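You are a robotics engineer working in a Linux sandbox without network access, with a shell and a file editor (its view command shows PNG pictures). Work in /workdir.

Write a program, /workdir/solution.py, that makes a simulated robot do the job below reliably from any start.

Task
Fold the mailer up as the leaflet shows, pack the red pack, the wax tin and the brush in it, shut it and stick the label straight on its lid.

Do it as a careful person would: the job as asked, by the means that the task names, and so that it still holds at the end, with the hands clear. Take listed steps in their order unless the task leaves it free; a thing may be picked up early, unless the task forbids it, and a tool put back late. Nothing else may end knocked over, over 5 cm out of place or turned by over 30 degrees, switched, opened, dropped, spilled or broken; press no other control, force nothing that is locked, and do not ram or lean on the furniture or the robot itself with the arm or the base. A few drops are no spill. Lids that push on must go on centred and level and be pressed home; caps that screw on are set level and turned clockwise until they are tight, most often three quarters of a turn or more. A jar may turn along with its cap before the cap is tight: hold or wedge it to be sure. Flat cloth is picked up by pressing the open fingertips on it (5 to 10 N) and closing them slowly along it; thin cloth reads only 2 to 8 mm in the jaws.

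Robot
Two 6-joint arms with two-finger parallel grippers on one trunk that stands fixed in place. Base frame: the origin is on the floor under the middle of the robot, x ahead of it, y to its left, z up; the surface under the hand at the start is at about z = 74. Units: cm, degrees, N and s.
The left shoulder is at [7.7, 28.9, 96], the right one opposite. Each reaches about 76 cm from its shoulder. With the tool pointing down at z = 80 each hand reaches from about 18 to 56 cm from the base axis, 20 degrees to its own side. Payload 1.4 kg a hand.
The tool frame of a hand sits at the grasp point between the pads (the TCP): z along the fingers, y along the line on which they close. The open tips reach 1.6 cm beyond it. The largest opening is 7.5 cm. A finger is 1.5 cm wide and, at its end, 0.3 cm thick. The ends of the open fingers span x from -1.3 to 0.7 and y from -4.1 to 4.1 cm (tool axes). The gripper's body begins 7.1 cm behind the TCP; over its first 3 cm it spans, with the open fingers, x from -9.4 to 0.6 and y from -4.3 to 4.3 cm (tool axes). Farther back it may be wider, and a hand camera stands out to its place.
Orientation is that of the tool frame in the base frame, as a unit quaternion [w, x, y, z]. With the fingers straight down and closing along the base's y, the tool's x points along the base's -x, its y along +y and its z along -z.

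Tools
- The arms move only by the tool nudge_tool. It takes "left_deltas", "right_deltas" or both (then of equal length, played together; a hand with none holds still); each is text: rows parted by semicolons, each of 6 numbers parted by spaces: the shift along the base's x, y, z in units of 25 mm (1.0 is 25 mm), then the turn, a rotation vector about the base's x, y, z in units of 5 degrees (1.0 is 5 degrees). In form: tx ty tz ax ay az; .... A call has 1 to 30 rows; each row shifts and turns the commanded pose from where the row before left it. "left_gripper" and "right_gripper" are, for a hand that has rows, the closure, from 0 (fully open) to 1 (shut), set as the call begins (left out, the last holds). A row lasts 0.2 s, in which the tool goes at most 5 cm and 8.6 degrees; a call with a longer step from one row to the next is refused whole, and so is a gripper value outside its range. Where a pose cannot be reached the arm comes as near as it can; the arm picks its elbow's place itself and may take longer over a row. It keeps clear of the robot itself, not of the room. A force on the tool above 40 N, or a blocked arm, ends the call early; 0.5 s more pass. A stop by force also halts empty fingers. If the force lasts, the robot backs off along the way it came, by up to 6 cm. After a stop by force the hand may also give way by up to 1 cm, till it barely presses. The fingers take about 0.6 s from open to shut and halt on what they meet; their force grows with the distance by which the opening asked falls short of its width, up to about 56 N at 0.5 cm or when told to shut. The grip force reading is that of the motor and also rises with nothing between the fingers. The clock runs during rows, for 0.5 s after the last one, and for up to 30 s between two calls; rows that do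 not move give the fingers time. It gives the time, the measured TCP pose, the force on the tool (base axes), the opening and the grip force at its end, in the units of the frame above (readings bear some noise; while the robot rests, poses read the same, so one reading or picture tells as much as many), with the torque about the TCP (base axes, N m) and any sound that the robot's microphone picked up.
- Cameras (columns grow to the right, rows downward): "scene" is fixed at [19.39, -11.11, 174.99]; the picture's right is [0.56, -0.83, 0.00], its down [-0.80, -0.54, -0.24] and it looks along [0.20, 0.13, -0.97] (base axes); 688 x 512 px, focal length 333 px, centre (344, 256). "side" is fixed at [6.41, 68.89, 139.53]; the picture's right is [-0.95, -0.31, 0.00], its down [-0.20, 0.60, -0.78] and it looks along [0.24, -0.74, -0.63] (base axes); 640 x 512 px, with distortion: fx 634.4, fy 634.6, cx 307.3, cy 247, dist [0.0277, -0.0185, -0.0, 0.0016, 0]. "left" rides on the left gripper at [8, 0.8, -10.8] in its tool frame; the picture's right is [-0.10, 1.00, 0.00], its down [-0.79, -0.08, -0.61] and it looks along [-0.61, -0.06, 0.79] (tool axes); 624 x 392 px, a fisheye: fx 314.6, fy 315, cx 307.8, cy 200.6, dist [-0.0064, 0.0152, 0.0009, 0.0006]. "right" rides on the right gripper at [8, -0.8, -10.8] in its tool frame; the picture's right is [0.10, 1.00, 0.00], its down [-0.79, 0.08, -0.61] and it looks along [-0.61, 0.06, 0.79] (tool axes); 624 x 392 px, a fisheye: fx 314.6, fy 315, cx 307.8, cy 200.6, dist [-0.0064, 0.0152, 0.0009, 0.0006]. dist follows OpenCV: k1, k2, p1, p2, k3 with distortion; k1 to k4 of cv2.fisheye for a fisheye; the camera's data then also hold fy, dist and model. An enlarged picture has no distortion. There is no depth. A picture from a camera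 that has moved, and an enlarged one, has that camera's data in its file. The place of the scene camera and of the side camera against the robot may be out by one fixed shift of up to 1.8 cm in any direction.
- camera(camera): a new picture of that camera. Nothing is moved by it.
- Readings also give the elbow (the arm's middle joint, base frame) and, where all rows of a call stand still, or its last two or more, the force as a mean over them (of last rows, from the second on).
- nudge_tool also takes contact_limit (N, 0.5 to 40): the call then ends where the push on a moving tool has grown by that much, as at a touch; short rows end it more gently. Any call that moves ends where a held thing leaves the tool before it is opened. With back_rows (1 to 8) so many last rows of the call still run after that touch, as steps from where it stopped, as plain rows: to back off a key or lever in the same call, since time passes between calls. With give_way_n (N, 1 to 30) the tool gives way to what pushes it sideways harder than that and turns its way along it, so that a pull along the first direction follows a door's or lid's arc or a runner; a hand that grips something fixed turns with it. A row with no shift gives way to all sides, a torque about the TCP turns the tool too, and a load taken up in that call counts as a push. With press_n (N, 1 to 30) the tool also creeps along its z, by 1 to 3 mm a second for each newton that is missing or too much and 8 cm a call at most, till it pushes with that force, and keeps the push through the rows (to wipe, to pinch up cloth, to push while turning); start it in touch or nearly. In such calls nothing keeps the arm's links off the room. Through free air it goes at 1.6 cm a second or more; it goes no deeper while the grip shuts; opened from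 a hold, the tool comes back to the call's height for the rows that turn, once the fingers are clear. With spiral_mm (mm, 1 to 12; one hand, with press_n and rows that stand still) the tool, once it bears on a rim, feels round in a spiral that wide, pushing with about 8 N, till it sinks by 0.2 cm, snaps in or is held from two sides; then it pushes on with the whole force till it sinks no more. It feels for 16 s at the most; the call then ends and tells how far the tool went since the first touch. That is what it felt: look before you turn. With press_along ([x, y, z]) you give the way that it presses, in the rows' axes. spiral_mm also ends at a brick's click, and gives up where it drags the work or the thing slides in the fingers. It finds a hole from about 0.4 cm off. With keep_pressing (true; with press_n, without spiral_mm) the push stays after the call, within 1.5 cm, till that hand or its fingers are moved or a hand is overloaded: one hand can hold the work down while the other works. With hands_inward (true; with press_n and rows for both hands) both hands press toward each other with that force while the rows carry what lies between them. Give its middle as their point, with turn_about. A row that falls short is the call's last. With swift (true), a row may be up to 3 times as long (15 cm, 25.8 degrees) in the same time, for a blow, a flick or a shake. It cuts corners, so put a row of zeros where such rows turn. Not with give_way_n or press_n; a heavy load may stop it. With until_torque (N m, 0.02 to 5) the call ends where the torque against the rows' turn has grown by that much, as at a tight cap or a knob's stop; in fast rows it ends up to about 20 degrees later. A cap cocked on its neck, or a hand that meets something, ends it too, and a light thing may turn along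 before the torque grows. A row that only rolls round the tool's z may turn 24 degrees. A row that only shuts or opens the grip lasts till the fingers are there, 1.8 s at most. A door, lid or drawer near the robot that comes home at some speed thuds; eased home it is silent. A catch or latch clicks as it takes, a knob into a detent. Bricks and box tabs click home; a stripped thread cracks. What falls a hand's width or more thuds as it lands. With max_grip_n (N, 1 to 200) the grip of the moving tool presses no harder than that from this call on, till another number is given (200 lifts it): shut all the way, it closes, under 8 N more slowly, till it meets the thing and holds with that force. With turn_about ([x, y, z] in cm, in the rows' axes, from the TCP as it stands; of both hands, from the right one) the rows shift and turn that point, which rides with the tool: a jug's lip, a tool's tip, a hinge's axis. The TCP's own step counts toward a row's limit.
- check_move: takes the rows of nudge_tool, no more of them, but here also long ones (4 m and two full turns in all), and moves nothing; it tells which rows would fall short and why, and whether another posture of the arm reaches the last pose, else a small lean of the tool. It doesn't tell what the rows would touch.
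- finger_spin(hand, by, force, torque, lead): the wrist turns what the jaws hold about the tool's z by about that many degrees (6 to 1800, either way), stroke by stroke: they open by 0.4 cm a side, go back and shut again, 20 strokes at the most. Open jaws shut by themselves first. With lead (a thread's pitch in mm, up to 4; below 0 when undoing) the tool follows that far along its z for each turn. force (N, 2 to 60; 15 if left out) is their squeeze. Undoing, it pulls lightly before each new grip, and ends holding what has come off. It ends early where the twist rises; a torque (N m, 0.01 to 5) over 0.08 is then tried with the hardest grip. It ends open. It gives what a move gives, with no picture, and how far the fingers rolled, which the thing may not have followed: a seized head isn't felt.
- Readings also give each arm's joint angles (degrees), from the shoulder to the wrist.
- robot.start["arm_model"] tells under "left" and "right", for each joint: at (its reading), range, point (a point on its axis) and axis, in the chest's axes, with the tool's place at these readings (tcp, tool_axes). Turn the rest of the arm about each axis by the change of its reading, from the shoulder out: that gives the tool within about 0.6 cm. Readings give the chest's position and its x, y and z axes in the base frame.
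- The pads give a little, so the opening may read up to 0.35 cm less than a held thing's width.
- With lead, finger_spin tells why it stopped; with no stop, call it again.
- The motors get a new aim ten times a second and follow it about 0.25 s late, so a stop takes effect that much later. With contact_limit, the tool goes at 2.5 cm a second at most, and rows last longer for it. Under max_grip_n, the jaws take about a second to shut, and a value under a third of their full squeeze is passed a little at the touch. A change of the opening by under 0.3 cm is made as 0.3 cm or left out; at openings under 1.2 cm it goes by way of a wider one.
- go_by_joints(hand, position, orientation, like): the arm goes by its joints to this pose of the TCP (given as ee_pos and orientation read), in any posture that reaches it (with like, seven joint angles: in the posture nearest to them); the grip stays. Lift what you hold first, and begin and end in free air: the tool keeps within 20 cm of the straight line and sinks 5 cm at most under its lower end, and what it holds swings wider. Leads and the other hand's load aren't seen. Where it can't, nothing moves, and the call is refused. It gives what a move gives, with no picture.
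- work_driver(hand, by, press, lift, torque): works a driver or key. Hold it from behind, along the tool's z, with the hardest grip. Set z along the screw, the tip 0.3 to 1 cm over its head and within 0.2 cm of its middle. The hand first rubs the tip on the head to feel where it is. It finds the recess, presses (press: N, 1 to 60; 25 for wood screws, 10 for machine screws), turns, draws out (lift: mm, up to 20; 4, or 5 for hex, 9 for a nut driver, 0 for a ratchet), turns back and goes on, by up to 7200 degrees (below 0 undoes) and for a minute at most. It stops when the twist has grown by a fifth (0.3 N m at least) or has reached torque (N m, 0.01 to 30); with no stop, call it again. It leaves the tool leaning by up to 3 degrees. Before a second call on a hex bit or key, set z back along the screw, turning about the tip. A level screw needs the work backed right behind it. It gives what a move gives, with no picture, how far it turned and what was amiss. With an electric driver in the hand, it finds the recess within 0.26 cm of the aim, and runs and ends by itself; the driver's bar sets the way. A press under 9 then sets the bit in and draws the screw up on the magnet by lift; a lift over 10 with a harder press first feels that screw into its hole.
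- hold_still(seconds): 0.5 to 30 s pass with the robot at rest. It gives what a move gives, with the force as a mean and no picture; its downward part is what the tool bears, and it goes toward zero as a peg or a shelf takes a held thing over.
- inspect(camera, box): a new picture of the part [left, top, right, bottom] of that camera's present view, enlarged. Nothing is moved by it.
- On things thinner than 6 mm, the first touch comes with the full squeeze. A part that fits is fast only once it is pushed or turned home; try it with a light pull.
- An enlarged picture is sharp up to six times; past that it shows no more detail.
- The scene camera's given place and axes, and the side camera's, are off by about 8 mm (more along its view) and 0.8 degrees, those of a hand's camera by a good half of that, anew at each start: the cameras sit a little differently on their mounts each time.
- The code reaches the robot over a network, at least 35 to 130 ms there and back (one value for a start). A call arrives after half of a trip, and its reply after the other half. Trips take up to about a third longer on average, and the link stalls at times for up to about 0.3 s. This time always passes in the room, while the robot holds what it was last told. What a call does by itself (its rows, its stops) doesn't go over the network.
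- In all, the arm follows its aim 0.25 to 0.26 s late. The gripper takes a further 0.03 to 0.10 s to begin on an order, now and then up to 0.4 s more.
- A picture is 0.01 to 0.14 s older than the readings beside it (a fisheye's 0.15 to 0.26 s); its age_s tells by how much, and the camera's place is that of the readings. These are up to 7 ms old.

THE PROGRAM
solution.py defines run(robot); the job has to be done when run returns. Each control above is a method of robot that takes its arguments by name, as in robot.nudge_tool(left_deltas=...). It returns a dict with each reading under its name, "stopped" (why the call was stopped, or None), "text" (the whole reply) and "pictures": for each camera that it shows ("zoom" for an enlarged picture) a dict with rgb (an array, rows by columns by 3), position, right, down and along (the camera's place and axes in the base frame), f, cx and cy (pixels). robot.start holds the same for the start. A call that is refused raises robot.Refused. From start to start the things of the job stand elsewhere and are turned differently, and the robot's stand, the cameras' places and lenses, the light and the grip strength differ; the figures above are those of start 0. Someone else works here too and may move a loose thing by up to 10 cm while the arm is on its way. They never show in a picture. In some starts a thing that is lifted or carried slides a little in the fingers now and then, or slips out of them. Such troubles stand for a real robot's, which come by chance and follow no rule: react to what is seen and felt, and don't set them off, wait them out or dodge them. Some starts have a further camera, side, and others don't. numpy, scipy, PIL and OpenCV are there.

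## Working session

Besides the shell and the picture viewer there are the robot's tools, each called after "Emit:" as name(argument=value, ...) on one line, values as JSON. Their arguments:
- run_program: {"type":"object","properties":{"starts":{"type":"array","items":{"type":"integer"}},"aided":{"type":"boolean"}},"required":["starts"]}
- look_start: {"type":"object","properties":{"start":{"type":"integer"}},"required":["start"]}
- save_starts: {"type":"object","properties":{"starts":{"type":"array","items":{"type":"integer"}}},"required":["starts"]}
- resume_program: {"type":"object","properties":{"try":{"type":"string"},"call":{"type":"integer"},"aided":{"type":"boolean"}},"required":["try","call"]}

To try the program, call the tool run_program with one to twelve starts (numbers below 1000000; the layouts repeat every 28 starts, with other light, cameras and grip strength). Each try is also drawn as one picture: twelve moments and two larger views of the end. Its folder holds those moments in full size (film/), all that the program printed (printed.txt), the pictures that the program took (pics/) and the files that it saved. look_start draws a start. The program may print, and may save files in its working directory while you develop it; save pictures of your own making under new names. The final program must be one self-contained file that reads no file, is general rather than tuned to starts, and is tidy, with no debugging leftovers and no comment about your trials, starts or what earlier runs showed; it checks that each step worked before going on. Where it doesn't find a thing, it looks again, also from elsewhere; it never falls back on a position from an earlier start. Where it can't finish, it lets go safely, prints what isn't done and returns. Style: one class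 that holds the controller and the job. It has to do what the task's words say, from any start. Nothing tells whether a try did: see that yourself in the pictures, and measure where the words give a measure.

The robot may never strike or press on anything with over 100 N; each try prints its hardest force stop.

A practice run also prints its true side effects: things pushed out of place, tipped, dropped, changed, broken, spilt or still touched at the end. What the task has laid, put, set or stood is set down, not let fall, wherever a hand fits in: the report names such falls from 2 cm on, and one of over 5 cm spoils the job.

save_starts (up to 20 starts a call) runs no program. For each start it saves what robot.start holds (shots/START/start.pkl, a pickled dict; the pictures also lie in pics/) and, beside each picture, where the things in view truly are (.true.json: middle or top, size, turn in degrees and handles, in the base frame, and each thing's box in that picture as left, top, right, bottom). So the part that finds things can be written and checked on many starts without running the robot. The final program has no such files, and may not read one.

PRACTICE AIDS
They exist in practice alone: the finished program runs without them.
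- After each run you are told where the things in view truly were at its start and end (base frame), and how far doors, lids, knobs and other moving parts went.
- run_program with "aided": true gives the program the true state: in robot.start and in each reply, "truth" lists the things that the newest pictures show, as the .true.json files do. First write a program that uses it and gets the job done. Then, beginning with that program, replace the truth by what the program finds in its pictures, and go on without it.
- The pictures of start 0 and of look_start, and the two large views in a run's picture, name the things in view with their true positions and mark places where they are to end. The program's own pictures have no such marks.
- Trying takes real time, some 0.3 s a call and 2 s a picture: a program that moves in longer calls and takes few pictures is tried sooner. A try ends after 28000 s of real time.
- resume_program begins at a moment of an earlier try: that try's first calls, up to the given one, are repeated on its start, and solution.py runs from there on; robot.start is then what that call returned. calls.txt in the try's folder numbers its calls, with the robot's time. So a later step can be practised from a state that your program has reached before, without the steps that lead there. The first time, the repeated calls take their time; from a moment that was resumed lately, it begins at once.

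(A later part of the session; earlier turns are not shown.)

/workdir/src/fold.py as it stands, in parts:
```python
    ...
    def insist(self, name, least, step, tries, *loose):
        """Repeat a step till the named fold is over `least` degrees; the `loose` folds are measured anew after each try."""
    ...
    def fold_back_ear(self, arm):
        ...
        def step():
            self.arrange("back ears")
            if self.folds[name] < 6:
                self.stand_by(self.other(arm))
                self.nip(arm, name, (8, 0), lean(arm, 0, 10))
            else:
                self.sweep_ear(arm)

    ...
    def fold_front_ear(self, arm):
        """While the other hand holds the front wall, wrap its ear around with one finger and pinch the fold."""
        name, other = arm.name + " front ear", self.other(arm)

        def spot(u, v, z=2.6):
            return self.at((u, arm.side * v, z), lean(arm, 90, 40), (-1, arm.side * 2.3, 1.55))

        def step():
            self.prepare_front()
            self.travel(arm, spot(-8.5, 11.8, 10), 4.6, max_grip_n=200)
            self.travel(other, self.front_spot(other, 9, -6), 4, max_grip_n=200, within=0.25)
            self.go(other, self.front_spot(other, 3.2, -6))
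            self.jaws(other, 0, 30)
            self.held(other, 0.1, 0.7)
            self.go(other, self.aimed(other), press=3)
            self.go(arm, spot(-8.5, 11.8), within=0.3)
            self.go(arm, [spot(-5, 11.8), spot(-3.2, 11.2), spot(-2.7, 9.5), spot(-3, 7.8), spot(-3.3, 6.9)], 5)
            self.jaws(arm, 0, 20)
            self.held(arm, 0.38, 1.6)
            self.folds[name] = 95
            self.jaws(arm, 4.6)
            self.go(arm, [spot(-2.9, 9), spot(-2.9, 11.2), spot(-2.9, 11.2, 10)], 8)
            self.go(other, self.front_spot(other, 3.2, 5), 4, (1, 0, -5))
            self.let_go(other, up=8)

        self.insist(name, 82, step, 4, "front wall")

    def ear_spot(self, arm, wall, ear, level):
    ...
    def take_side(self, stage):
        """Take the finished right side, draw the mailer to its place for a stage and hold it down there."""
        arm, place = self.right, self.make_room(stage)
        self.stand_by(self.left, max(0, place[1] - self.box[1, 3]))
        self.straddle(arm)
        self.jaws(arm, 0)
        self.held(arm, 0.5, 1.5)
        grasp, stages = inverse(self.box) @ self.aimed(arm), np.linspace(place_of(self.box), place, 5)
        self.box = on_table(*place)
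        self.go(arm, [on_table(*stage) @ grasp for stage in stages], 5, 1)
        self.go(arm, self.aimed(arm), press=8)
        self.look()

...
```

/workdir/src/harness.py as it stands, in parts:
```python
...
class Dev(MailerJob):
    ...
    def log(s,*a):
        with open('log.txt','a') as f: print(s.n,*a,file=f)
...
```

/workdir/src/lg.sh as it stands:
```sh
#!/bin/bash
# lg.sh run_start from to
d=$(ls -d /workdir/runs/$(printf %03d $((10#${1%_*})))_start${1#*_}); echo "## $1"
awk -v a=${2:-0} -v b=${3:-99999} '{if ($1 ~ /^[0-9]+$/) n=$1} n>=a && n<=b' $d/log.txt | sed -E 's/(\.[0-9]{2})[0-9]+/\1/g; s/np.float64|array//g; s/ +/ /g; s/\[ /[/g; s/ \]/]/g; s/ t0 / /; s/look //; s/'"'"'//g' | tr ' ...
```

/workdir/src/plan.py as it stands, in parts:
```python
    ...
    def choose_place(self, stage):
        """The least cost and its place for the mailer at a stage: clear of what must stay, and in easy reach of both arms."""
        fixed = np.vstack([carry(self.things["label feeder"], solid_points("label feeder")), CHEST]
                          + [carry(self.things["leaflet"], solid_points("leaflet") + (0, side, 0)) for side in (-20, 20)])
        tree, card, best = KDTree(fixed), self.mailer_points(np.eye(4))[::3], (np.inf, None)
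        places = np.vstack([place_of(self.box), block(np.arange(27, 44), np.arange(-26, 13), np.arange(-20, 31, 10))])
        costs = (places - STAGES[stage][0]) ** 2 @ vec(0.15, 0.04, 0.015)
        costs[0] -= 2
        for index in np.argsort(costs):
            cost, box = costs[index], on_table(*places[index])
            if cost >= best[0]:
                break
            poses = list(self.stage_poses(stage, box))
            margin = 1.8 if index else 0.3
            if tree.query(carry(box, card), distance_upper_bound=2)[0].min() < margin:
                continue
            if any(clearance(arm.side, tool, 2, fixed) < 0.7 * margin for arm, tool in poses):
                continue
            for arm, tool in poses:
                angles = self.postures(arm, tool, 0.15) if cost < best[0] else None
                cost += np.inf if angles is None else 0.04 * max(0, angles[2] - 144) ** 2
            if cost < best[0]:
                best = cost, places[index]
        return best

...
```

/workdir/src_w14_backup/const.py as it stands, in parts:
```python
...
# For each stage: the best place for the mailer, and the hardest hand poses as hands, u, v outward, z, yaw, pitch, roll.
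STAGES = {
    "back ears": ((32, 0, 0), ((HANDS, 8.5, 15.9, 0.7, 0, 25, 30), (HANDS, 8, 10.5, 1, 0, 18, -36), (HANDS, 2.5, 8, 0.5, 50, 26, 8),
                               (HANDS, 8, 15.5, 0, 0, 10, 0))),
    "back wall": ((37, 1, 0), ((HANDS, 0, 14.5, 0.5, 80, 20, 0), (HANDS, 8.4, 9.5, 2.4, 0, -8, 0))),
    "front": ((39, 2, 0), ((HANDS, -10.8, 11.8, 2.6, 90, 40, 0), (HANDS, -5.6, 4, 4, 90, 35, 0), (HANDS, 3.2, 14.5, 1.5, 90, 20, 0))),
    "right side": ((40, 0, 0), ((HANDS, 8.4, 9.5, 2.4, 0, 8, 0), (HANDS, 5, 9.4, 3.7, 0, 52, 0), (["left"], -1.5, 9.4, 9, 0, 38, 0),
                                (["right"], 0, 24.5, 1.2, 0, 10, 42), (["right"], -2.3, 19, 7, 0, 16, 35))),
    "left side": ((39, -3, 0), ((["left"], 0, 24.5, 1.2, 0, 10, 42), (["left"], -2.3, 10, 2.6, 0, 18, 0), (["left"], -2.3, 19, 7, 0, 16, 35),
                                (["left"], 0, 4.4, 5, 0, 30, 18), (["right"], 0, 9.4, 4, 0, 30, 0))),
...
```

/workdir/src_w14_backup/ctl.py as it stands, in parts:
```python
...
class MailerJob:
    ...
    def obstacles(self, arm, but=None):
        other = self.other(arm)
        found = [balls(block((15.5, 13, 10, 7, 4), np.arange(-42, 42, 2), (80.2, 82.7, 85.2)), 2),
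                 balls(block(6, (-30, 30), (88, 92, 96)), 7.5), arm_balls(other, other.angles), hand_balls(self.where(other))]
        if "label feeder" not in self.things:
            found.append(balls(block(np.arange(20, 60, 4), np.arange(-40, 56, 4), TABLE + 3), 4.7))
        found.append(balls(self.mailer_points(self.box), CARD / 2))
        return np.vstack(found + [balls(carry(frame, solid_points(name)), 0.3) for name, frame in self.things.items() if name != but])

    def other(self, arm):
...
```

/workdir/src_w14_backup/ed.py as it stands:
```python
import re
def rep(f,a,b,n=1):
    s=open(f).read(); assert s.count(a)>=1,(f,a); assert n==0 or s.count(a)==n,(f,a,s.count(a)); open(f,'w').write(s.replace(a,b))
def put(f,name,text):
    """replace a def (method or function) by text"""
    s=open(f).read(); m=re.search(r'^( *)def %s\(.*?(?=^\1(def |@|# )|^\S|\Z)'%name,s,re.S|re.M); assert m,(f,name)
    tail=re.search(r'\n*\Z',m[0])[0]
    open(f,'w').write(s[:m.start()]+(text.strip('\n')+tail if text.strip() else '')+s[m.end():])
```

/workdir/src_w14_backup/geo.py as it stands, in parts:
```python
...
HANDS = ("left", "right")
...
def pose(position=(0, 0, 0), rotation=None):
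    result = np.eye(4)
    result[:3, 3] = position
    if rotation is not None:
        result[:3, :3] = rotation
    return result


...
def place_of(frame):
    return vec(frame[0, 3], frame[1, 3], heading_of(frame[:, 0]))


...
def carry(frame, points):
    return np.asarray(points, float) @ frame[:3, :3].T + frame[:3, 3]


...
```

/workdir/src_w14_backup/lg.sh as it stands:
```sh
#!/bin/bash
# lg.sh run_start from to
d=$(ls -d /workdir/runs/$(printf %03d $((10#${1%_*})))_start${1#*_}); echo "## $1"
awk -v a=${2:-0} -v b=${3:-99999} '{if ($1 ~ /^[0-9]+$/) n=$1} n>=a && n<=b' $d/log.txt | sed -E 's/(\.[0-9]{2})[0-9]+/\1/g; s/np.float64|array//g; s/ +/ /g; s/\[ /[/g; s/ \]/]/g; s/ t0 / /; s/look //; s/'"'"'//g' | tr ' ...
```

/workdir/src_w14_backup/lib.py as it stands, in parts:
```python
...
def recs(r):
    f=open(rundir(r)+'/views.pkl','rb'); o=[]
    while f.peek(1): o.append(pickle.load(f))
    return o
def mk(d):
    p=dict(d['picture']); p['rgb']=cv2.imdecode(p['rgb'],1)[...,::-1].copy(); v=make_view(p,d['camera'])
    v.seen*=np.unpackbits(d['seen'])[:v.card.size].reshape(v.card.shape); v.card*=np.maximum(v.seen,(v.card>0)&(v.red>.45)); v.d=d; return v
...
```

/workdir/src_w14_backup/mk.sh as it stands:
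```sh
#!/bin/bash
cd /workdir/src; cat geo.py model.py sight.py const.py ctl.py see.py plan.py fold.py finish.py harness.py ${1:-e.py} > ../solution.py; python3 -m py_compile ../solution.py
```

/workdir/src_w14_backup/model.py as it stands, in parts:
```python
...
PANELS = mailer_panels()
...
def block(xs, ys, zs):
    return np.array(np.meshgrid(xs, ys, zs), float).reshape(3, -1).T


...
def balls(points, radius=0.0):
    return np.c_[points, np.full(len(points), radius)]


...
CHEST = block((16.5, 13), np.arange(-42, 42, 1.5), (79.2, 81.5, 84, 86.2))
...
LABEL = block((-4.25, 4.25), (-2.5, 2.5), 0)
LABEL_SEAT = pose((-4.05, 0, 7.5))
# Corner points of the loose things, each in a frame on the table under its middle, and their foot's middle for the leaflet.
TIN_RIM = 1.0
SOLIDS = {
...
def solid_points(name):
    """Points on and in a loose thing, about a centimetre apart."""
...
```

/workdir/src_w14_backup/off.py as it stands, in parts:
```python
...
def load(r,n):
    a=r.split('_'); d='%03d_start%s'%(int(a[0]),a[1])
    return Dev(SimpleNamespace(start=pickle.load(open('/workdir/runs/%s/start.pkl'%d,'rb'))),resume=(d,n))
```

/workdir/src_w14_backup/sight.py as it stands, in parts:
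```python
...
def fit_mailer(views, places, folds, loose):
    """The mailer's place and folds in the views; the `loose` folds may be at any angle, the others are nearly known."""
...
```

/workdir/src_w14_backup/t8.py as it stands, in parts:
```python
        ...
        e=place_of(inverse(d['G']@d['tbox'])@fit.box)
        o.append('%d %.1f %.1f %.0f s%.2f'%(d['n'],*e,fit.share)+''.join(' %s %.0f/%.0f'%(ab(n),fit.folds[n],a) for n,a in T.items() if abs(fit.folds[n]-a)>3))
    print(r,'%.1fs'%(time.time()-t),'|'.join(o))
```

```bash
cd /workdir/src && ./lg.sh 137_55 | head -70
```

```text
## 137_55
60 calibrated 1.22 26|61 scene 126 0.99 [0.03 -0.84 -0.39 0.34 0.31 0.74]|63 scene 151 1.0 [0.16 0.22 -0.61 -0.27 0.04 -0.01]|63 DONE measuring the blank|89 DONE finding the things|93 there red pack 0.9 [0. 0.1]|95 table [-0.3 -0. -0.1]|98 held right 4.41|103 held right 4.41|109 there brush 0.68 [-0.5 0.]|111 table [-0.2 0. -0.3]|114 held right 3.31|120 held right 3.31|138 slid [32. -8.3 0.]|143 [29.7 -8.4 4.1] |151 touch -0.75 -0.61 0.24|152 nip left back ear -0.54|161 [29.5 -8. 3.1] LBE=14|175 [29.5 -8. 3.1] LBE=95|184 touch -0.75 -0.72 0.26|185 nip right back ear -0.78|194 [29.2 -8.3 4.1] RBE=14|205 slid [32. -5.7 0.]|210 [30.8 -7.2 7.1] |224 [30.7 -7.1 7.1] RBE=93|238 slid [34. -1.7 0.]|243 [32. -3.9 8.1] |255 slid [34. -2.02 0.]|260 [35.1 -3. 1.1] |268 [35.1 -3. 1.1] |271 level 7.23|271 held left 0.22|280 [34.9 -2.9 2.1] BW=20 LBE=88|289 [34.9 -2.9 2.1] |293 level 31.78|293 held left 0.22|302 [35. -2.8 1.1] BW=33|315 slid [40. -6.3 0.]|320 [40.8 -6. 1.1] |328 touch -0.75 -0.57 0.16|329 nip front wall -0.44|338 [40.9 -6. 2.1] BW=31 FW=4|347 slid [35.7 -3.77 0.]|352 [37.5 -4.2 1.1] |360 [37.5 -4.2 1.1] |363 level 34.73|363 held left 0.22|372 [37.4 -4.1 1.1] BW=37|383 slid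 [40. -5.78 0.]|388 [41.6 -5.7 5.1] |394 there wax tin 0.77 [0.1 0.]|396 table [-0.3 0.2 -0.3]|399 held right 4.9|404 held right 4.9|414 touch -1.0 -0.85 0.16|415 nip front wall -0.75|424 [42. -5.9 6.1] BW=34 FW=8|431 touch -0.5 -0.23 0.13|433 touch -0.71 -0.50 0.12|434 nip front wall -0.46|443 [42.1 -5.7 7.1] FW=17|452 slid [38.7 -4.03 0.]|457 [40.6 -4.8 2.1] |485 [42.3 -3.2 -3.9] FW=81|508 [42.9 -2.6 -3.9] BW=32 FW=88 LFE=-11 RFE=-11|514 held right 0.23|519 held left 0.59|528 [43.6 -2.6 -3.9] LFE=68 LFE?95/68|536 slid [38.7 -6.3 0.]|541 [41. -5.2 1.1] LFE?95/68|547 held left 0.25|552 held right 0.49|561 [42.1 -5.2 1.1] RFE=98 LFE?95/68|567 [42.1 -5.2 1.1] LFE?95/68|572 level 24.69|572 held left 0.22|578 [41.8 -5.1 2.1] BW=64 LFE?95/68|583 level 50.0|583 held right 0.22|590 [41.7 -5.2 0.1] BW=87 RBE=87 LFE?95/68|590 miss 88 0|597 held left 0.22|604 [41.5 -5.3 1.1] FW=92 LFE=73 LFE?95/73|627 held right 1.85|628 squeezed 1.94|630 SOUND heard: click, click|637 [41.2 -5. 1.1] FW=88 LBE=91 LFE=68 RBE=90 RFE=90 RIW=95 ROW=90 RWT=84 LFE?95/68|644 [41.2 -5. 1.1] LFE?95/68|648 held right 0.86|653 [39.5 -15.4 -8.9] t1 s0.83|672 held left 0.72|673 squeezed 0.29|680 held left 0.7|681 squeezed 0.29|688 held left 0.59| Trouble the left hand does not hold what it should seat_tabs|695 [39.4 -15.1 -9.9] LWT=31|714 held left 0.04| Trouble the left hand does not hold what it should seat_tabs|721 [39.2 -15.4 -8.9] LFE=52|740 held left 0.7|741 squeezed 0.31|748 held left 0.68|749 squeezed 0.29|756 held left 0.59| Trouble the left hand does not hold what it should seat_tabs|763 [39.4 -15.2 -9.9] LFE=66 LWT=33 RWT=87|784 held left 0.67|785 squeezed 0.29|792 held left 0.61|793 squeezed 0.29|800 held left 0.59| Trouble the left hand does not hold what it should seat_tabs|807 [39.3 -15. -9.9] RIW=92|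 Trouble the left side is not locked fold_left_side|818 [39.3 -15. -9.9] LIW?45/-0 LFE?95/66 LWT?-19/34|822 held right 0.86|827 [39.3 -14.9 -9.9] |846 held left 0.72|847 squeezed 0.31|854 held left 0.59| Trouble the left hand does not hold what it should seat_tabs|861 [39.5 -14.5 -10.9] |880 held left 0.7|881 squeezed 0.31|888 held left 0.67|889 squeezed 0.29|896 held left 0.59| Trouble the left hand does not hold what it should seat_tabs|903 [39.3 -14.3 -9.9] LBE=86 RWT=90|922 held left 0.67|923 squeezed 0.29|930 held left 0.59| Trouble the left hand does not hold what it should seat_tabs|937 [39.3 -14.2 -9.9] LWT=35 RIW=90|956 held left 0.67|957 squeezed 0.29|964 held left 0.67|965 squeezed 0.29|972 held left 0.59| Trouble the left hand does not hold what it should seat_tabs|979 [39.3 -14. -9.9] t1 RIW=87 RWT=93| Trouble the left side is not locked fold_left_side|990 [39.3 -14. -9.9] LIW?46/-0 LFE?95/66 LWT?-19/36|994 held right 0.86|999 [39.3 -14. -9.9] |1018 held left 0.7|1019 squeezed 0.31|1026 held left 0.67|1027 squeezed 0.31|1034 held left 0.56| Trouble the left hand does not hold what it should seat_tabs|1041 [39.6 -13.6 -10.9] |1061 held left 0.65|1062 squeezed 0.31|1069 held left 0.65|1070 squeezed 0.27|1077 held left 0.56| Trouble the left hand does not hold what it should seat_tabs|1084 [39.3 -13.4 -9.9] |1103 held left 0.67|1104 squeezed 0.29|1111 held left 0.63|1112 squeezed 0.29|1119 held left 0.59| Trouble the left hand does not hold what it should seat_tabs|1126 [39.3 -13.3 -9.9] |1146 held left 0.67|1147 squeezed 0.29|1154 held left 0.61|1155 squeezed 0.29|1162 held left 0.61|1163 squeezed 0.25|1174 [39.4 -13.5 -10.9] FW=91| Trouble the left side is not locked fold_left_side|
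```

```bash
cd /workdir/src && cat see.py; cat lib.py; cat t24.py
```

```text
    # Seeing

    def view(self, name, points=None):
        """A new picture of a camera, enlarged around the points if any are given."""
        hidden = [cloud for arm in self.arms.values() for cloud in robot_cover(arm, self.where(arm), arm.name == name)]
        if name in HANDS:
            return make_view(self.robot.camera(camera=name)["pictures"][name], self.camera(self.arms[name]), hidden)
        if points is None:
            picture = self.robot.camera(camera=name)["pictures"][name]
        else:
            whole = self.robot.start["pictures"][name]
            pixels = project(whole, self.scene_error @ camera_pose(whole), points)
            size = vec(*whole["rgb"].shape[1::-1])
            low = np.clip(pixels.min(0) - 0.05 * whole["f"], 0, size - 60)
            high = np.clip(pixels.max(0) + 0.05 * whole["f"], low + 60, size)
            picture = self.robot.inspect(camera=name, box=[int(x) for x in (*low, *high)])["pictures"]["zoom"]
        return make_view(picture, self.scene_error @ camera_pose(picture), hidden)

    def camera(self, arm):
        return self.where(arm) @ shifted(arm.mount, arm.errors[6:12])

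    def look(self, *names, guesses=((),)):
        """Measure where the mailer is and how it is folded; the named folds have been worked on, and may be as in one of the guesses."""
        views = [self.view(name, self.mailer_points(self.box)) for name in self.cameras]
        guesses = [{**self.folds, **dict(zip(names, guess))} for guess in guesses]
        place, names = place_of(self.box), ("base", "back wall", *names)
        fit = max((fit_mailer(views, [place], folds, names) for folds in guesses), key=lambda fit: fit.share)
        if fit.share < 0.8:
            places = place + block((0, -5, 5, -10, 10), (0, -5, 5, -10, 10), (0, -20, 20))
            names += ("front wall", "left outer wall", "right outer wall", "lid")
            fit = max(fit, fit_mailer(views, places, guesses[0], names), key=lambda fit: fit.share)
        if fit.share < 0.55 or fit.count < 40:
            raise Trouble("the mailer cannot be made out")
        self.box, self.folds = fit.box, fit.folds
        return fit

    def find_blank(self):
        self.folds = dict.fromkeys(PANELS, 0.0)
        for arm in self.arms.values():
            arm.errors = ERROR_MEAN
            self.travel(arm, pose((33, 30 * arm.side, 97), lean(arm, 60, 3)), 7.5)
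        places = block(np.arange(20, 51, 5), np.arange(-15, 26, 5), np.arange(-40, 41, 20))
        self.box = on_table(*search_mailer([self.view(name) for name in ("scene", *HANDS)], places, self.folds))

    def calibrate(self):
        """Learn the errors of both arms and their cameras from views of the flat blank."""
        self.find_blank()
        sightings, pictures, rims = [], {name: [] for name in HANDS}, mailer_rims({})
        for arm, poses in ((self.left, STUDY_POSES), (self.right, STUDY_POSES), (self.left, STUDY_POSES[1:3])):
            self.park(self.other(arm))
            middle = vec(max(self.box[0, 3], 31), arm.side * max(arm.side * self.box[1, 3], -11), TABLE)
            for x, y, z, *angles in poses:
                try:
                    self.travel(arm, pose(middle + (x, arm.side * y, z), lean(arm, *angles)))
                except Trouble:
                    continue
                view = self.view(arm.name)
                fit = place_camera(view, carry(self.box, rims), 10 if len(pictures[arm.name]) < 2 else 4)
                if fit.count > 50 and fit.share > 0.8:
                    doubt = 0.1 * np.linalg.inv(fit.weight + 1e-4 * np.eye(6)) + np.diag(np.repeat([0.05, 0.1], 3) ** 2)
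                    sightings.append((arm, arm.angles, arm.way, inverse(self.box) @ fit.camera, np.linalg.cholesky(np.linalg.inv(doubt)).T))
                    pictures[arm.name].append(view.picture)
                    if len(pictures[arm.name]) in (1, 2, 3, 6):
                        self.solve_errors(sightings)
            if len(pictures[arm.name]) < 7 or sightings[-1][0] is not arm:
                raise Trouble("the %s camera did not see the mailer well enough" % arm.name)
            arm.tips = find_fingertips(pictures[arm.name], shifted(arm.mount, arm.errors[6:12]))
            misfit = self.solve_errors(sightings)
        self.log('calibrated', misfit, len(sightings))
        if misfit > 2:
            raise Trouble("the views of the mailer do not agree")
        self.calibrate_scene()
        self.park(self.left)
        self.calibrate_scene()

    def calibrate_scene(self):
        rims = carry(self.box, mailer_rims(self.folds))
        view = self.view("scene", rims[:, 0])
        fit = place_camera(view, rims, 2)
        self.log('scene', fit.count, fit.share, fit.terms)
        if fit.count > 100 and fit.share > 0.8:
            self.scene_error = fit.camera @ inverse(camera_pose(view.picture))
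            self.cameras = ("scene", *HANDS)

    def solve_errors(self, sightings):
        loads = [weight_torques(arm, angles) for arm, angles, *_ in sightings]

        def misses(terms):
            box, errors = on_table(*terms[:3]), dict(zip(HANDS, terms[3:].reshape(2, -1)))
            found = [(errors[name] - ERROR_MEAN) / ERROR_SPREAD for name in HANDS]
            mounts = {name: shifted(arm.mount, errors[name][6:12]) for name, arm in self.arms.items()}
            for (arm, angles, way, camera, weight), load in zip(sightings, loads):
                found.append(weight @ difference(true_pose(arm, angles, way, errors[arm.name], load) @ mounts[arm.name], box @ camera))
            for name, arm in self.arms.items():
                if arm.tips is not None:
                    found.append((project(self.robot.start["pictures"][name], mounts[name], FINGER_ENDS) - arm.tips).ravel())
            return np.concatenate(found)

        best = least_squares(misses, np.r_[place_of(self.box), self.left.errors, self.right.errors], loss="soft_l1", f_scale=2, ftol=1e-3)
        self.box, (self.left.errors, self.right.errors) = on_table(*best.x[:3]), best.x[3:].reshape(2, -1)
        return np.sqrt(np.mean(best.fun ** 2))

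    def scan(self, arm):
        """Views of this arm's half of the table, each time from somewhat other places."""
        views, aside = [], pose(next(self.scan_shifts))
        for x, y, yaw in SURVEY_POSES:
            with suppress(Trouble):
                self.travel(arm, pose((x, y * arm.side, 95), lean(arm, yaw, 10)) @ aside, 7.5, max_grip_n=200)
                views.append(self.view(arm.name))
        if self.folds["back wall"] > 80:
            self.hover(arm, carry(self.box, (-1, 0, 3)))
            views.append(self.view(arm.name))
        self.park(arm)
        return views

    def survey(self):
        """Find the label feeder, the leaflet and the things to pack."""
        views = self.scan(self.left) + self.scan(self.right) + [self.view(name) for name in self.cameras[:-2]]
        left = GRID[..., 1] > self.box[1, 3] + 8
        for name in ("label feeder", *ITEMS):
            frame = find_thing(views, name, ~left if name in ITEMS else left & (GRID[..., 0] > 22))
            if frame is not None:
                self.things[name] = frame
        if "label feeder" not in self.things:
            raise Trouble("the label feeder was not found")
        loose = [self.mailer_points(self.box)] + [carry(self.things[name], solid_points(name)) for name in ITEMS if name in self.things]
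        self.bare = (top_view(views, "table", 0) > 0.5) | (KDTree(np.vstack(loose)).query(GRID)[0] < 2)
        self.things["leaflet"] = find_leaflet(views, self.box)
        self.sight_feeder()
        self.park(self.left)

    def hover(self, arm, point):
        """Bring a hand over a point, with its camera on it."""
        obstacles, heading = self.obstacles(arm), heading_of(point - arm.points[0])
        for distance in (11, 17):
            for yaw, pitch in ((0, np.clip(point[0] - 42, 5, 25)), (40, 5), (80, 5), (0, 40), (40, -15), (80, -15)):
                rotation = lean(arm, yaw - arm.side * heading, pitch)
                goal = pose(point - rotation @ (-0.5, 0, distance), rotation)
                angles = self.postures(arm, goal)
                if angles is not None and angles[2] < 140 and room(arm, angles, 7.5, obstacles) > 2:
                    return self.travel(arm, goal, 7.5, max_grip_n=200)

    def has_moved(self, name):
        """Whether the right hand's camera misses an item at the place where it was seen."""
        frame, share = fit_solid([self.view("right")], name, [place_of(self.things[name])])
        self.log('there', name, round(share, 2), (frame - self.things[name])[:2, 3].round(1))
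        return share < 0.12 or np.linalg.norm((frame - self.things[name])[:2, 3]) > 1.2

    def locate(self, name):
        """Look at an item from close by; if it is not there any more, look for it all over the table."""
        arm = self.right
        for _ in range(4):
            frame = None
            if name in self.things:
                self.hover(arm, carry(self.things[name], UP))
                frame = find_thing([self.view(arm.name)], name, np.linalg.norm(GRID - self.things[name][:3, 3], axis=-1) < 14)
            if frame is not None and np.hypot(*(frame - self.things[name])[:2, 3]) < 2.5:
                self.things[name] = frame
                return
            self.things.pop(name, None)
            if frame is None:
                frame = find_thing(self.scan(arm) + [self.view(camera) for camera in self.cameras[:-2]], name, True)
            if frame is not None:
                self.things[name] = frame
        raise Trouble("the %s was not found" % name)
import pickle,sys,time,glob
for f in('geo','model','sight','const'): exec(open(f'/workdir/src/{f}.py').read())
sys.path.append('/workdir/dev'); from u import mont
np.set_printoptions(precision=2,suppress=True,linewidth=200)
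def rundir(r): 
    a=str(r).split('_'); return sorted(glob.glob('/workdir/runs/%s_start%s'%('*' if a[0]=='l' else '%03d'%int(a[0]),a[1] if a[1:] else '*')))[-1]
def recs(r):
    f=open(rundir(r)+'/views.pkl','rb'); o=[]
    while f.peek(1): o.append(pickle.load(f))
    return o
def mk(d):
    p=dict(d['picture']); p['rgb']=cv2.imdecode(p['rgb'],1)[...,::-1].copy(); v=make_view(p,d['camera'])
    v.seen*=np.unpackbits(d['seen'])[:v.card.size].reshape(v.card.shape); v.card*=np.maximum(v.seen,(v.card>0)&(v.red>.45)); v.d=d; return v
def draw(v,box=None,folds=None,ev=False):
    d=v.d; im=v.picture['rgb'].copy() if ev is False else np.repeat((np.clip(v.card if ev is True else ev,-1,1)*127+128).astype(np.uint8)[...,None],3,2)
    box=d['box'] if box is None else box
    if box is not None:
        for q in project(v.picture,v.camera,carry(box,mailer_rims(d['folds'] if folds is None else folds)[:,0])): cv2.circle(im,tuple(np.clip(q,-9,999).round().astype(int)),1,(255,0,255))
    cv2.putText(im,'%d %s'%(d['n'],d['name']),(5,25),0,.9,(255,255,0),2); return im
def show(ims,n=3,k=.7): mont(ims,'/workdir/tmp/a.png',n,k)
exec(open('/workdir/src/off.py').read())
s=load('132_9',917)
print(s.truth['label'], place_of(s.G@on_table(*s.truth['label']['centre'][:2],s.truth['label']['yaw']+90)@pose((4,0,0))))
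feeder = carry(s.things["label feeder"], solid_points("label feeder"))
arm=s.right
for skew in (45,52.5,60,67.5,75):
  for dip,wide in ((60,4),(68,5.4),(75,7.5),(75,5.4)):
    angles=(dip,skew,-1)
    tools = s.hook_spots(angles, wide, (-5.1, -1.4), (-3.7, -1.4)) + s.hook_spots(angles, 0, (-3.1, 0.2), (-1, 5))
    W=(wide, wide, 0, 0)
    print(skew,dip,wide,'feed',np.round([clearance(arm.side, t, w, feeder, 2) for t,w in zip(tools,W)],1),'chest',np.round([clearance(arm.side, t, w, CHEST) for t,w in zip(tools,W)],1),[ (s.postures(arm,t,0.05) is not None)*1 for t in tools], s.postures(arm,tools[0],9).round())
```

```bash
cd /workdir/src && cat finish.py
```

```text
    # Shutting and labelling

    def hold_tuck(self, arm):
        """Take the tuck flap, and hold the lid upright and the mailer down."""
        def spot(u, z):
            return self.at((u, arm.side * 4.5, z), lean(arm, 90, 35))

        u = carry(panel_frame("tuck flap", self.folds), (26.5, 0, 0))[0]
        self.travel(arm, spot(u, 25), 5, max_grip_n=200, within=0.25)
        self.go(arm, spot(u, 19.8))
        self.go(arm, spot(5.65, 19.8), grip=2)
        self.jaws(arm, 0)
        self.held(arm, 0.1, 0.7)
        self.go(arm, spot(5.65, 19.6), 3, 7)
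        self.folds.update({"lid": 0, "tuck flap": 0})

    def wing_spot(self, arm, u, v):
        return self.at((u, arm.side * v, 11.8), lean(arm, 90, 60 - 6 * arm.side), (-0.5, -arm.side * 2.7, 1.55))

    def pinch_wing(self, arm):
        """Wrap a wing of the upright lid around with one finger, and pinch it to the lid."""
        self.travel(arm, self.wing_spot(arm, 8.5, 12), 5.4, max_grip_n=200, within=0.3)
        self.go(arm, [self.wing_spot(arm, *point) for point in ((4.5, 12), (2.1, 11.3), (1.5, 9), (2, 7.2), (2.9, 6.3))], 5)
        self.jaws(arm, 0, 40)
        self.held(arm, 0.38, 1.3)
        self.folds[arm.name + " lid wing"] = 170

    def leave_wing(self, arm):
        self.jaws(arm, 5.4)
        self.go(arm, [self.wing_spot(arm, 2.5, 8.5), self.wing_spot(arm, 2.5, 12)], 8)
        self.folds[arm.name + " lid wing"] = 92

    def crease_tuck(self, arm):
        grasp = inverse(self.box) @ self.aimed(arm)

        def spot(tilt):
            return self.box @ about(vec(5.65, 0, 17.1), (0, -tilt, 0)) @ grasp

        top = self.reach_of(arm, spot, range(20, 66, 3))
        self.go(arm, [spot(tilt) for tilt in np.linspace(0, top, 8)], 6)
        self.peek('bent %d' % top)
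        self.go(arm, [spot(tilt) for tilt in np.linspace(top, top / 2, 4)], 8)
        self.let_go(arm, 3, 5)

    def tuck_in(self):
        """The right hand leads the lid down by its edge; the left bends the flap under, so that it enters behind the front wall."""
        arm, other = self.left, self.right
        grasp, places = inverse(self.box) @ self.aimed(other), np.linspace(place_of(self.box), self.make_room("tuck"), 9)

        def hold(lid, place=places[-1]):
            return on_table(*place) @ about(vec(5.65, 0, LID), (0, -lid, 0)) @ grasp

        def flap(lower, tuck):
            frame = self.box @ panel_frame("tuck flap", {"back wall": 90, "lid": self.folds["lid"] + self.folds["back wall"] - 90 + lower, "tuck flap": tuck})
            rotation = self.box[:3, :3] @ lean(arm, 90, 36, -tuck / 12)
            return tip_at(carry(frame, (26, 1.5, 0)), rotation, vec(0.3, -3.5, 1.55)), frame[:3, :3] @ vec(0.3, 0, 2 + tuck / 40)

        def bend(*lowered):
            self.go(other, hold(52), 5, 3)
            self.folds["lid"] = 50
            self.look("lid", "tuck flap")
            self.travel(arm, flap(0, self.folds["tuck flap"] - 25)[0], 7, max_grip_n=200, within=0.25)
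            for lower, tuck in [*product([0], np.linspace(self.folds["tuck flap"] + 10, 112, 5)), *product(lowered, [112])]:
                spot, push = flap(lower, tuck)
                self.move({arm.name: spot, other.name: hold(52 + 1.15 * lower)}, 3, {arm.name: push, other.name: -push * (1, 1, 0.5)}, rest=1)
                if tuck > 111: self.peek('l%d %s' % (lower, (self.where(arm) - spot)[:3, 3].round(1)))
            self.move({arm.name: self.at((-0.5, 1.5, 14.5 - lower / 6), lean(arm, 90, 36), (0.3, 3.5, 1.55)), other.name: self.aimed(other)}, 4)
            self.folds.update({"lid": self.folds["lid"] + lower, "tuck flap": 60 + 2 * lower})
            self.travel(arm, self.at((-5, 16, 15), lean(arm, 90, 30)))

        self.stand_by(arm)
        self.go(other, [hold(*stage) for stage in zip(np.linspace(0, 52, 9), places)], 5, 3)
        for lowered in [()] + [(6, 12, 18)] * 4:
            self.held(other, 0.38, 1.3)
            try:
                bend(*lowered)
                self.look("tuck flap")
            except Trouble:
                self.stand_by(arm)
                continue
            if lowered and self.folds["tuck flap"] > 82 and self.folds["base"] < 5:
                break
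        else:
            raise Trouble("the tuck flap does not go in")
        self.folds["lid"] = 66
        self.touch_lid(5)
        self.let_go(other, 1.8, 7)
        self.folds["right lid wing"] = 100
        self.go(arm, self.lid_spot(0), 4, 8)
        self.folds.update({"lid": 90, "tuck flap": 88})
        self.rise(arm, 1.5)

    def lid_spot(self, height):
        return self.at((-2.5, 2, LID + 0.15 + height), lean(self.left, 90, 36), (0.3, 0, 1.55))

    def touch_lid(self, force):
        height = 8.15 * np.tan(np.radians(90 - max(self.folds["lid"], 55)))
        self.travel(self.left, self.lid_spot(height + 1.5), 0, max_grip_n=200)
        self.go(self.left, self.lid_spot(height), 3, force)

    def press_lid(self):
        """Press the lid home; the fingertips feel whether it is down, the cameras see whether it springs up again."""
        self.touch_lid(3)
        self.go(self.left, self.lid_spot(0), 4, 14)
        gap = carry(inverse(self.box) @ self.where(self.left), (0.3, 0, 1.55))[2] - LID
        self.log('gap', gap)
        self.rise(self.left, 4)
        self.overlook("lid")
        if gap > 0.8 or self.folds["lid"] < 66:
            raise Trouble("the lid is not shut")
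        self.folds["lid"] = 90
        self.look()

    def shut(self):
        def left_wing():
            self.hold_tuck(self.right)
            self.pinch_wing(self.left)
            self.leave_wing(self.left)
            self.let_go(self.right, 4, up=6)
            self.stand_by(self.left)
            self.stand_by(self.right)

        def right_wing():
            self.overlook("lid", "tuck flap")
            self.hold_tuck(self.left)
            self.pinch_wing(self.right)
            self.go(self.right, self.aimed(self.right), press=4)

        self.overlook("lid", "tuck flap")
        self.insist("left lid wing", 62, left_wing, 4, "lid", "tuck flap", "left lid wing")
        self.folds["left lid wing"] = 96
        self.retry(right_wing, 4)
        self.crease_tuck(self.left)
        self.look("tuck flap")
        self.tuck_in()
        self.retry(self.press_lid)

    def reaches(self, arm, tool, width, across=np.inf, spare=0.5):
        """Whether an arm gets to a pose with room to spare, and with its links no farther than `across` on the other arm's side."""
        gap = min(clearance(arm.side, tool, width, CHEST), hand_corners(arm.side, tool, width)[:, 2].min() - TABLE)
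        angles = self.postures(arm, tool, 0.05) if gap > spare else None
        return angles is not None and angles[2] < 149 and (-arm.side * arm_balls(arm, angles)[:, 1]).max() < across

    def hook_spots(self, angles, width, *points):
        """Poses that put the lower fingertip at points along and above the label on its feeder."""
        seat, tip = self.things["label feeder"] @ LABEL_SEAT, TIP - (0, angles[2] * width / 2, 0)
        return [seat @ tip_at((u, 0, z), label_hold(*angles), tip) for u, z in points]

    def plan_label(self):
        """The handiest way to take the label and lay it on the lid: the hand, its two orientations and the mailer's place."""
        feeder = carry(self.things["label feeder"], solid_points("label feeder"))
        places, lid = [place_of(self.box)] + [vec(42, -5, yaw) for yaw in (0, -14, -24, -34, -44)], block(range(-6, 7), range(-10, 11), LID)

        @lru_cache(None)
        def takes(name, spare, *angles):
            arm, wide = self.arms[name], LABEL_DIPS[angles[0]]
            tools = self.hook_spots(angles, wide, (-5.1, -1.4), (-3.7, -1.4)) + self.hook_spots(angles, 0, (-3.1, 0.2), (-1, 5))
            return all(clearance(arm.side, tool, width, feeder, 2) > 0.2 and self.reaches(arm, tool, width, spare=spare)
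                       for tool, width in zip(tools, (wide, wide, 0, 0)))

        @lru_cache(None)
        def lays(name, index, *angles):
            arm, tools = self.arms[name], [tip_at((u, 0, LID + z), label_hold(*angles)) for u, z in ((-2.8, 0.9), (-6, 2.5), (0, 7))]
            boxes = [on_table(*places[index] + (0, 0, yaw)) for yaw in ((5, -5) if index else (0,))]
            return (clearance(arm.side, tools[0], 1.4, lid, 2) > 0.3
                    and all(self.reaches(arm, box @ tool, 1.4, 11) for box in boxes for tool in tools))

        options = product((("left", 1), ("left", -1), ("right", -1)), np.arange(-60, 61, 7.5), LABEL_DIPS, (40, 54, 68, 76), range(len(places)))
        costs = {(name, flip, skew, take, lay, index): (skew / 20 + self.arms[name].side / 2) ** 2 + ((take - 45) / 14) ** 2 + lay / 14 + 2 * np.sqrt(index)
                 for (name, flip), skew, take, lay, index in options}
        for spare, (name, flip, skew, take, lay, index) in product((0.5, 0, -0.6), sorted(costs, key=costs.get)):
            if takes(name, spare, take, skew, flip) and lays(name, index, lay, skew, flip):
                self.log('label plan', name, flip, skew, take, lay, places[index])
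                return self.arms[name], (take, skew, flip), (lay, skew, flip), places[index]
        raise Trouble("the label cannot be reached")

    def take_label(self, arm, angles):
        """Lift the label's free end with one finger, close the other on it and peel it off."""
        seat, spots, wide = self.things["label feeder"] @ LABEL_SEAT, partial(self.hook_spots, angles), LABEL_DIPS[angles[0]]
        for depth in (1.4, 1.8, 1.1):
            self.travel(arm, *spots(wide, (-5.3, 1.5)), wide, max_grip_n=200, within=0.2)
            self.go(arm, spots(wide, (-5.1, -depth)), 4, within=0.2)
            self.peek('under')
            self.go(arm, spots(wide, (-3.7, -depth), (-3.1, 0.2)), 2, rest=0)
            for width in np.linspace(wide, 0, int(wide) + 1)[1:]:
                self.go(arm, spots(width, (-3.1, 0.2)), 1, grip=width, rest=1)
            self.jaws(arm, 0)
            self.peek('pinched')
            self.go(arm, spots(0, (-2.6, 2), (-1, 5)), 3, rest=0)
            with suppress(Trouble):
                self.go(arm, spots(0, (0, 7.5)), 3, rest=0)
                self.go(arm, spots(0, (1, 10)), 3)
            self.peek('peeled')
            view = self.view(arm.name)
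            if covered(evidence(view, "label"), solid_mask(view, carry(seat, block((-1, 4), (-2.5, 2.5), 0)))) <= 0:
                return
        raise Trouble("the label does not come off the feeder")

    def dab_spot(self, arm, u, height):
        return self.at((u, 0, LID + height), turn((0, 15, 0)) @ lean(arm, 80, 30), (0.3, 0, 1.55))

    def sight_label(self, arm):
        """With this hand's camera over the lid, find the label's place on it, or None."""
        lens, frame, obstacles, options = vec(8, 0, -10.8), self.box @ pose(LID * UP), self.obstacles(arm), []
        for aside, angles in product((0, 4, 8, 14), block((50, 75, 100, 125), (-25, -15, -5, 5), (0, 15, -15))):
            goal = self.at((0, arm.side * aside, LID + 19), lean(arm, *angles), lens)
            options.append((np.arccos(unit(carry(inverse(goal), frame[:3, 3]) - lens) @ vec(-0.3, 0, 0.95)) + aside / 30, goal))
        for _, goal in sorted(options, key=lambda option: option[0]):
            angles = self.postures(arm, goal, 0.1)
            if angles is not None and room(arm, angles, 1, obstacles) > 1.3:
                self.travel(arm, goal, 0, max_grip_n=200)
                break
        seen = find_label([self.view(name, self.mailer_points(self.box)) for name in (*self.cameras[:-2], arm.name)], frame)
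        return None if seen is None else place_of(inverse(frame) @ seen)

    def fetch_label(self):
        """Set the mailer right for the label and peel that off; gives the hand and its orientation over the lid."""
        self.sight_feeder()
        for _ in range(4):
            arm, take, lay, place = self.plan_label()
            if np.allclose(place, place_of(self.box)):
                break
            self.slide(place)
        self.park(self.right)
        if arm is self.right:
            self.travel(self.left, pose((16, 62, 102), lean(self.left, -60, 5)))
        self.take_label(arm, take)
        return arm, lay

    def lay_label(self, arm, dip, skew, flip):
        """Set the label straight over the lid and lay it down, far end first; the other hand holds that end while this one lets go."""
        other, shift = self.other(arm), vec(1, 0, 0)
        arc = [vec(4.25, 0) + 7.3 * cos_sin(180 - angle) for angle in np.linspace(dip, 6, 5)]

        def spot(u, z):
            return self.at(shift + (u, 0, LID + z), label_hold(dip, skew, flip))

        self.travel(arm, spot(*arc[0] + (0, 5)), extra=2)
        for step in (partial(self.stand_by, other), self.look):
            with suppress(Trouble):
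                step()
        for _ in range(3):
            self.go(arm, spot(*arc[0] + (0, 2.4)), 4, within=0.15)
            frame = self.box @ pose(shift + (4.25, 0, LID + 2.4), turn((0, dip, 0))) @ pose((-4.25, 0, 0))
            views = [self.view(name, self.mailer_points(self.box)) for name in self.cameras[:-2]]
            seen = find_label([view for view in views if unit((view.camera - frame)[:3, 3]) @ frame[:3, 2] > 0.45], frame)
            if seen is None:
                break
            twist = place_of(inverse(frame) @ seen)[2]
            self.log('air', twist, carry(inverse(self.box) @ seen, (4.25, 0, 0)))
            if abs(twist) < 4.5:
                shift += np.clip((4.25, 0, 0) - carry(inverse(self.box) @ seen, (4.25, 0, 0)), (-1, -2, 0), (1, 2, 0))
                break
            skew -= 0.7 * twist
        with suppress(Trouble):
            self.go(arm, spot(*arc[0] + (0, 2)), 4, within=0.15)
            self.go(arm, [spot(*point) for point in arc], 3)
            self.travel(other, self.dab_spot(other, 3.1, 3), 0, max_grip_n=200, within=0.2)
            self.go(other, self.dab_spot(other, 3.1, 0), 3, 6)
        self.jaws(arm, 1.4)
        with suppress(Trouble):
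            self.go(arm, [spot(-4, 1.4), spot(-5.2, 1.8), spot(-6, 2.5)], 2)
            self.go(arm, spot(-8, 3.2), 2)
        self.peek('left it')

    def rub_label(self, arm):
        """Press the label on from end to end; gives its place on the lid, or None."""
        self.rise(arm, 3)
        self.stand_by(arm)
        self.overlook()
        self.travel(arm, self.dab_spot(arm, 2, 2), 0, max_grip_n=200)
        for u in (2, 0.6, -0.8, -2.2, -3.5):
            self.go(arm, self.dab_spot(arm, u, 1.2), rest=0)
            self.go(arm, self.dab_spot(arm, u, 0), 3, 6)
            self.rise(arm, 1)
        return self.sight_label(arm)

    def sight_feeder(self):
        for _ in range(3):
            known = self.things["label feeder"]
            self.hover(self.left, (known @ LABEL_SEAT)[:3, 3])
            view = self.view("left")
            self.things["label feeder"] = fit_solid([view], "label feeder", place_of(known) + block((0, -5, 5), (0, -5, 5), 0))[0]
            if np.linalg.norm((known - self.things["label feeder"])[:2, 3]) < 2:
                break

    def label(self):
        for _ in range(4):
            arm, angles = self.retry(self.fetch_label)
            self.lay_label(arm, *angles)
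            place = self.retry(partial(self.rub_label, self.other(arm)))
            self.log('label', place, self.truth.get('label', {}).get('yaw', 0) - self.truth.get('mailer', {}).get('yaw', 0))
            if place is not None:
                break
        if place is None or abs(place[2]) > 6:
            raise Trouble("the label does not lie straight on the lid")

    def run(self):
        steps = (("measuring the blank", partial(self.retry, self.calibrate)), ("finding the things", partial(self.retry, self.survey)),
                 ("folding the mailer", self.fold_up), ("packing it", self.pack), ("shutting it", self.shut), ("labelling it", self.label))
        for index, (_, step) in enumerate(steps):
            try:
                step()
                self.log('DONE', _); self.save()
            except Trouble as trouble:
                print("Stopped: %s. Not done: %s." % (trouble, ", ".join(name for name, _ in steps[index:])))
                self.withdraw()
                break
        for arm in self.arms.values():
            with suppress(Trouble):
                self.park(arm)
```

```bash
cd /workdir/src && cat > t26.py <<'E'
from lib import *
import itertools
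for d in sorted(glob.glob('/workdir/runs/13[57]_start*')):
    r=d.split('/')[-1].replace('start','')
    R=[x for x in recs(r) if x['asked'] is not None]
    # group
    G=[];
    for x in R:
        if G and x['n']==G[-1][-1]['n']+1 and x['name']!='scene': G[-1].append(x)
        else: G.append([x])
    out=[]
    for h in HANDS:
        n=h+' front ear'
        g=next((g for g in G if g[0]['folds'][n]>80),None)
        if g is None: continue
        V=[mk(x) for x in g]
        f=fit_mailer(V,[place_of(g[0]['box'])],g[0]['folds'],('base','back wall','front wall',n))
        out.append('%s %.0f/%.0f'%(h[0],f.folds[n],g[-1]['truth']['mailer '+n]['now']))
    print(r,*out,end=' | ',flush=True)
E
time python3 t26.py
```

```text
135_29 l 87/98 r 93/98 | 135_30 l 97/98 r 98/98 | 135_31 l 96/98 r 95/99 | 135_32 l 97/98 r 95/98 | 135_34 l 90/98 r 95/98 | 135_37 l 97/98 r 95/98 | 135_39 l 96/98 r 98/97 | 135_40 l 92/98 r 92/98 | 135_45 l 85/98 r 90/98 | 135_46 l 98/98 r 93/98 | 135_48 l 97/98 r 94/98 | 135_51 | 137_28 l 81/98 r 95/98 | 137_33 l 97/98 r 95/98 | 137_36 l 100/98 r 99/98 | 137_41 l 96/98 r 95/98 | 137_42 l 93/97 r 90/98 | 137_44 l 96/98 r 93/98 | 137_49 l 87/98 r 91/98 | 137_50 l 98/98 r 97/97 | 137_52 l 97/98 r 96/98 | 137_55 l 54/68 r 96/98 | 137_57 l 98/98 r 97/98 | 137_79 l 97/98 r 95/98 | 
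real	0m18.458s
user	0m25.059s
sys	0m0.407s
```

```bash
cd /workdir/src && cat > t27.py <<'E'
exec(open('/workdir/src/off.py').read())
import re as _re
best={}
for d in sorted(glob.glob('/workdir/runs/1[23]*_start*')):
    try: L=open(d+'/log.txt').read()
    except: continue
    m=_re.search(r'(\d+) DONE finding',L)
    if m: best[int(d.split('start')[1])%28]=(d.split('/')[-1].replace('start',''),int(m[1]))
E=dict(left_back_ear=90,right_back_ear=90,back_wall=33); W=dict(E,front_wall=88,left_front_ear=90,right_front_ear=90)
for k in sorted(best):
    if k%2!=int(sys.argv[1]): continue
    s=load(*best[k]); o=[]
    for st,F in (('back ears',{}),('front',E),('right side',W)):
        s.folds=dict.fromkeys(PANELS,0.); s.folds.update({a.replace('_',' '):v for a,v in F.items()})
        c,p=s.choose_place(st); o.append('%4.1f %s'%(c,None if p is None else p.astype(int)))
    print(k,place_of(s.things['label feeder']).astype(int),*o,flush=True)
E
./mk.sh; (python3 t27.py 0 > ../tmp/a0.txt & python3 t27.py 1 > ../tmp/a1.txt; wait); sort -n ../tmp/a0.txt ../tmp/a1.txt > ../tmp/before.txt
cat > p_.py <<'E'
from ed import *
rep('const.py','''STAGES = {''','''SLIDING = (HANDS, 0.5, 14.5, 0.4, 60, 22, 8)
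STAGES = {''')
rep('const.py','''(HANDS, 8, 15.5, 0, 0, 10, 0))),''','''(HANDS, 8, 15.5, 0, 0, 10, 0), SLIDING)),''')
rep('const.py','''((HANDS, -10.8, 11.8, 2.6, 90, 40, 0), (HANDS, -5.6, 4, 4, 90, 35, 0), (HANDS, 3.2, 14.5, 1.5, 90, 20, 0))),''',
'''((HANDS, -10.8, 11.8, 2.6, 90, 40, 0), (HANDS, -5.3, 11.4, 2.6, 90, 40, 0), (HANDS, -5.6, 4, 4, 90, 35, 0),
                           (HANDS, 3.2, 14.5, 1.5, 90, 20, 0), SLIDING)),''')
rep('const.py','''(["right"], -2.3, 19, 7, 0, 16, 35))),
    "left side"''','''(["right"], -2.3, 19, 7, 0, 16, 35), SLIDING)),
    "left side"''')
rep('plan.py','''        fixed = np.vstack([carry(self.things["label feeder"], solid_points("label feeder")), CHEST]
''','''        fixed = np.vstack([carry(self.things["label feeder"], np.vstack([solid_points("label feeder"), LABEL_END])), CHEST]
''')
rep('model.py','''LABEL_SEAT = pose((-4.05, 0, 7.5))
''','''LABEL_SEAT = pose((-4.05, 0, 7.5))
LABEL_END = carry(LABEL_SEAT, block(-4.25, (-2.5, 0, 2.5), 0))
''')
rep('ctl.py','''TABLE + 3), 4.7))
''','''TABLE + 3), 4.7))
        elif self.folds["lid"] < 60:
            found.append(balls(carry(self.things["label feeder"], LABEL_END)))
''')
rep('fold.py','''        self.insist(name, 82, step, 4, "front wall")
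''','''        self.insist(name, 45, step, 4, "front wall", name)
        with suppress(Trouble):
            self.insist(name, 76, step, 2, "front wall", name)
        self.folds[name] = 95
''')
E
python3 p_.py; ./mk.sh; (python3 t27.py 0 > ../tmp/a0.txt & python3 t27.py 1 > ../tmp/a1.txt; wait); sort -n ../tmp/a0.txt ../tmp/a1.txt > ../tmp/after.txt; diff ../tmp/before.txt ../tmp/after.txt | grep '^[<>]'; wc -l ../tmp/after.txt
```

```text
< 0 [42 32  1]  0.0 [32 -1  0]  0.3 [40  1  0]  0.0 [40  0  0]
< 1 [47 18 -1]  9.0 [ 30 -12 -10]  6.1 [38 -8 10]  4.7 [38 -8 10]
< 2 [42 39 28]  0.0 [32  0  0]  0.3 [40  3  0]  0.0 [40  0  0]
> 0 [42 32  1]  0.0 [32 -1  0]  2.2 [40 -5  0]  0.8 [38 -2  0]
> 1 [47 18 -1] 10.1 [ 30 -12 -10]  6.1 [38 -8 10]  4.7 [38 -8 10]
> 2 [42 39 28]  0.0 [32  0  0]  0.6 [40  1  0]  0.0 [40  0  0]
< 8 [35 31  0] -1.0 [30 -1  5]  4.2 [39 -7  0]  1.0 [38 -3  0]
> 8 [35 31  0] -1.0 [30 -1  5]  4.2 [39 -7  0]  1.6 [39 -6  0]
< 11 [43 39  1]  0.0 [32  0  0] -1.4 [40  4  0] -1.2 [40  4  0]
> 11 [43 39  1]  0.0 [32  0  0]  0.3 [40  1  0] -1.2 [40  4  0]
< 15 [47 30 -5] -0.8 [34  0  3]  0.9 [41  0  0]  0.0 [40  0  0]
> 15 [47 30 -5] -0.8 [34  0  3]  1.0 [40  0  0]  0.0 [40  0  0]
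< 18 [42 30 35]  1.0 [32 -5  0]  1.4 [40 -3  0]  0.4 [40 -3  0]
> 18 [42 30 35]  1.0 [32 -5  0]  3.4 [40 -3 10]  1.2 [38 -4  0]
< 23 [32 36 10]  0.1 [31  0  0]  1.2 [40 -2  0]  0.0 [40  0  0]
> 23 [32 36 10]  0.2 [31 -1  0]  1.2 [40 -2  0]  0.0 [40  0  0]
< 25 [ 45  31 -21]  0.3 [31 -2  0]  0.4 [40  0  0]  0.0 [40  0  0]
> 25 [ 45  31 -21]  0.3 [31 -2  0]  1.2 [39  0  0]  0.1 [39  0  0]
< 27 [43 27 18]  2.0 [32 -7  0]  2.4 [40 -5  0]  1.0 [40 -5  0]
> 27 [43 27 18]  2.0 [32 -7  0]  3.7 [40 -5 10]  1.6 [38 -5  0]
28 ../tmp/after.txt
```

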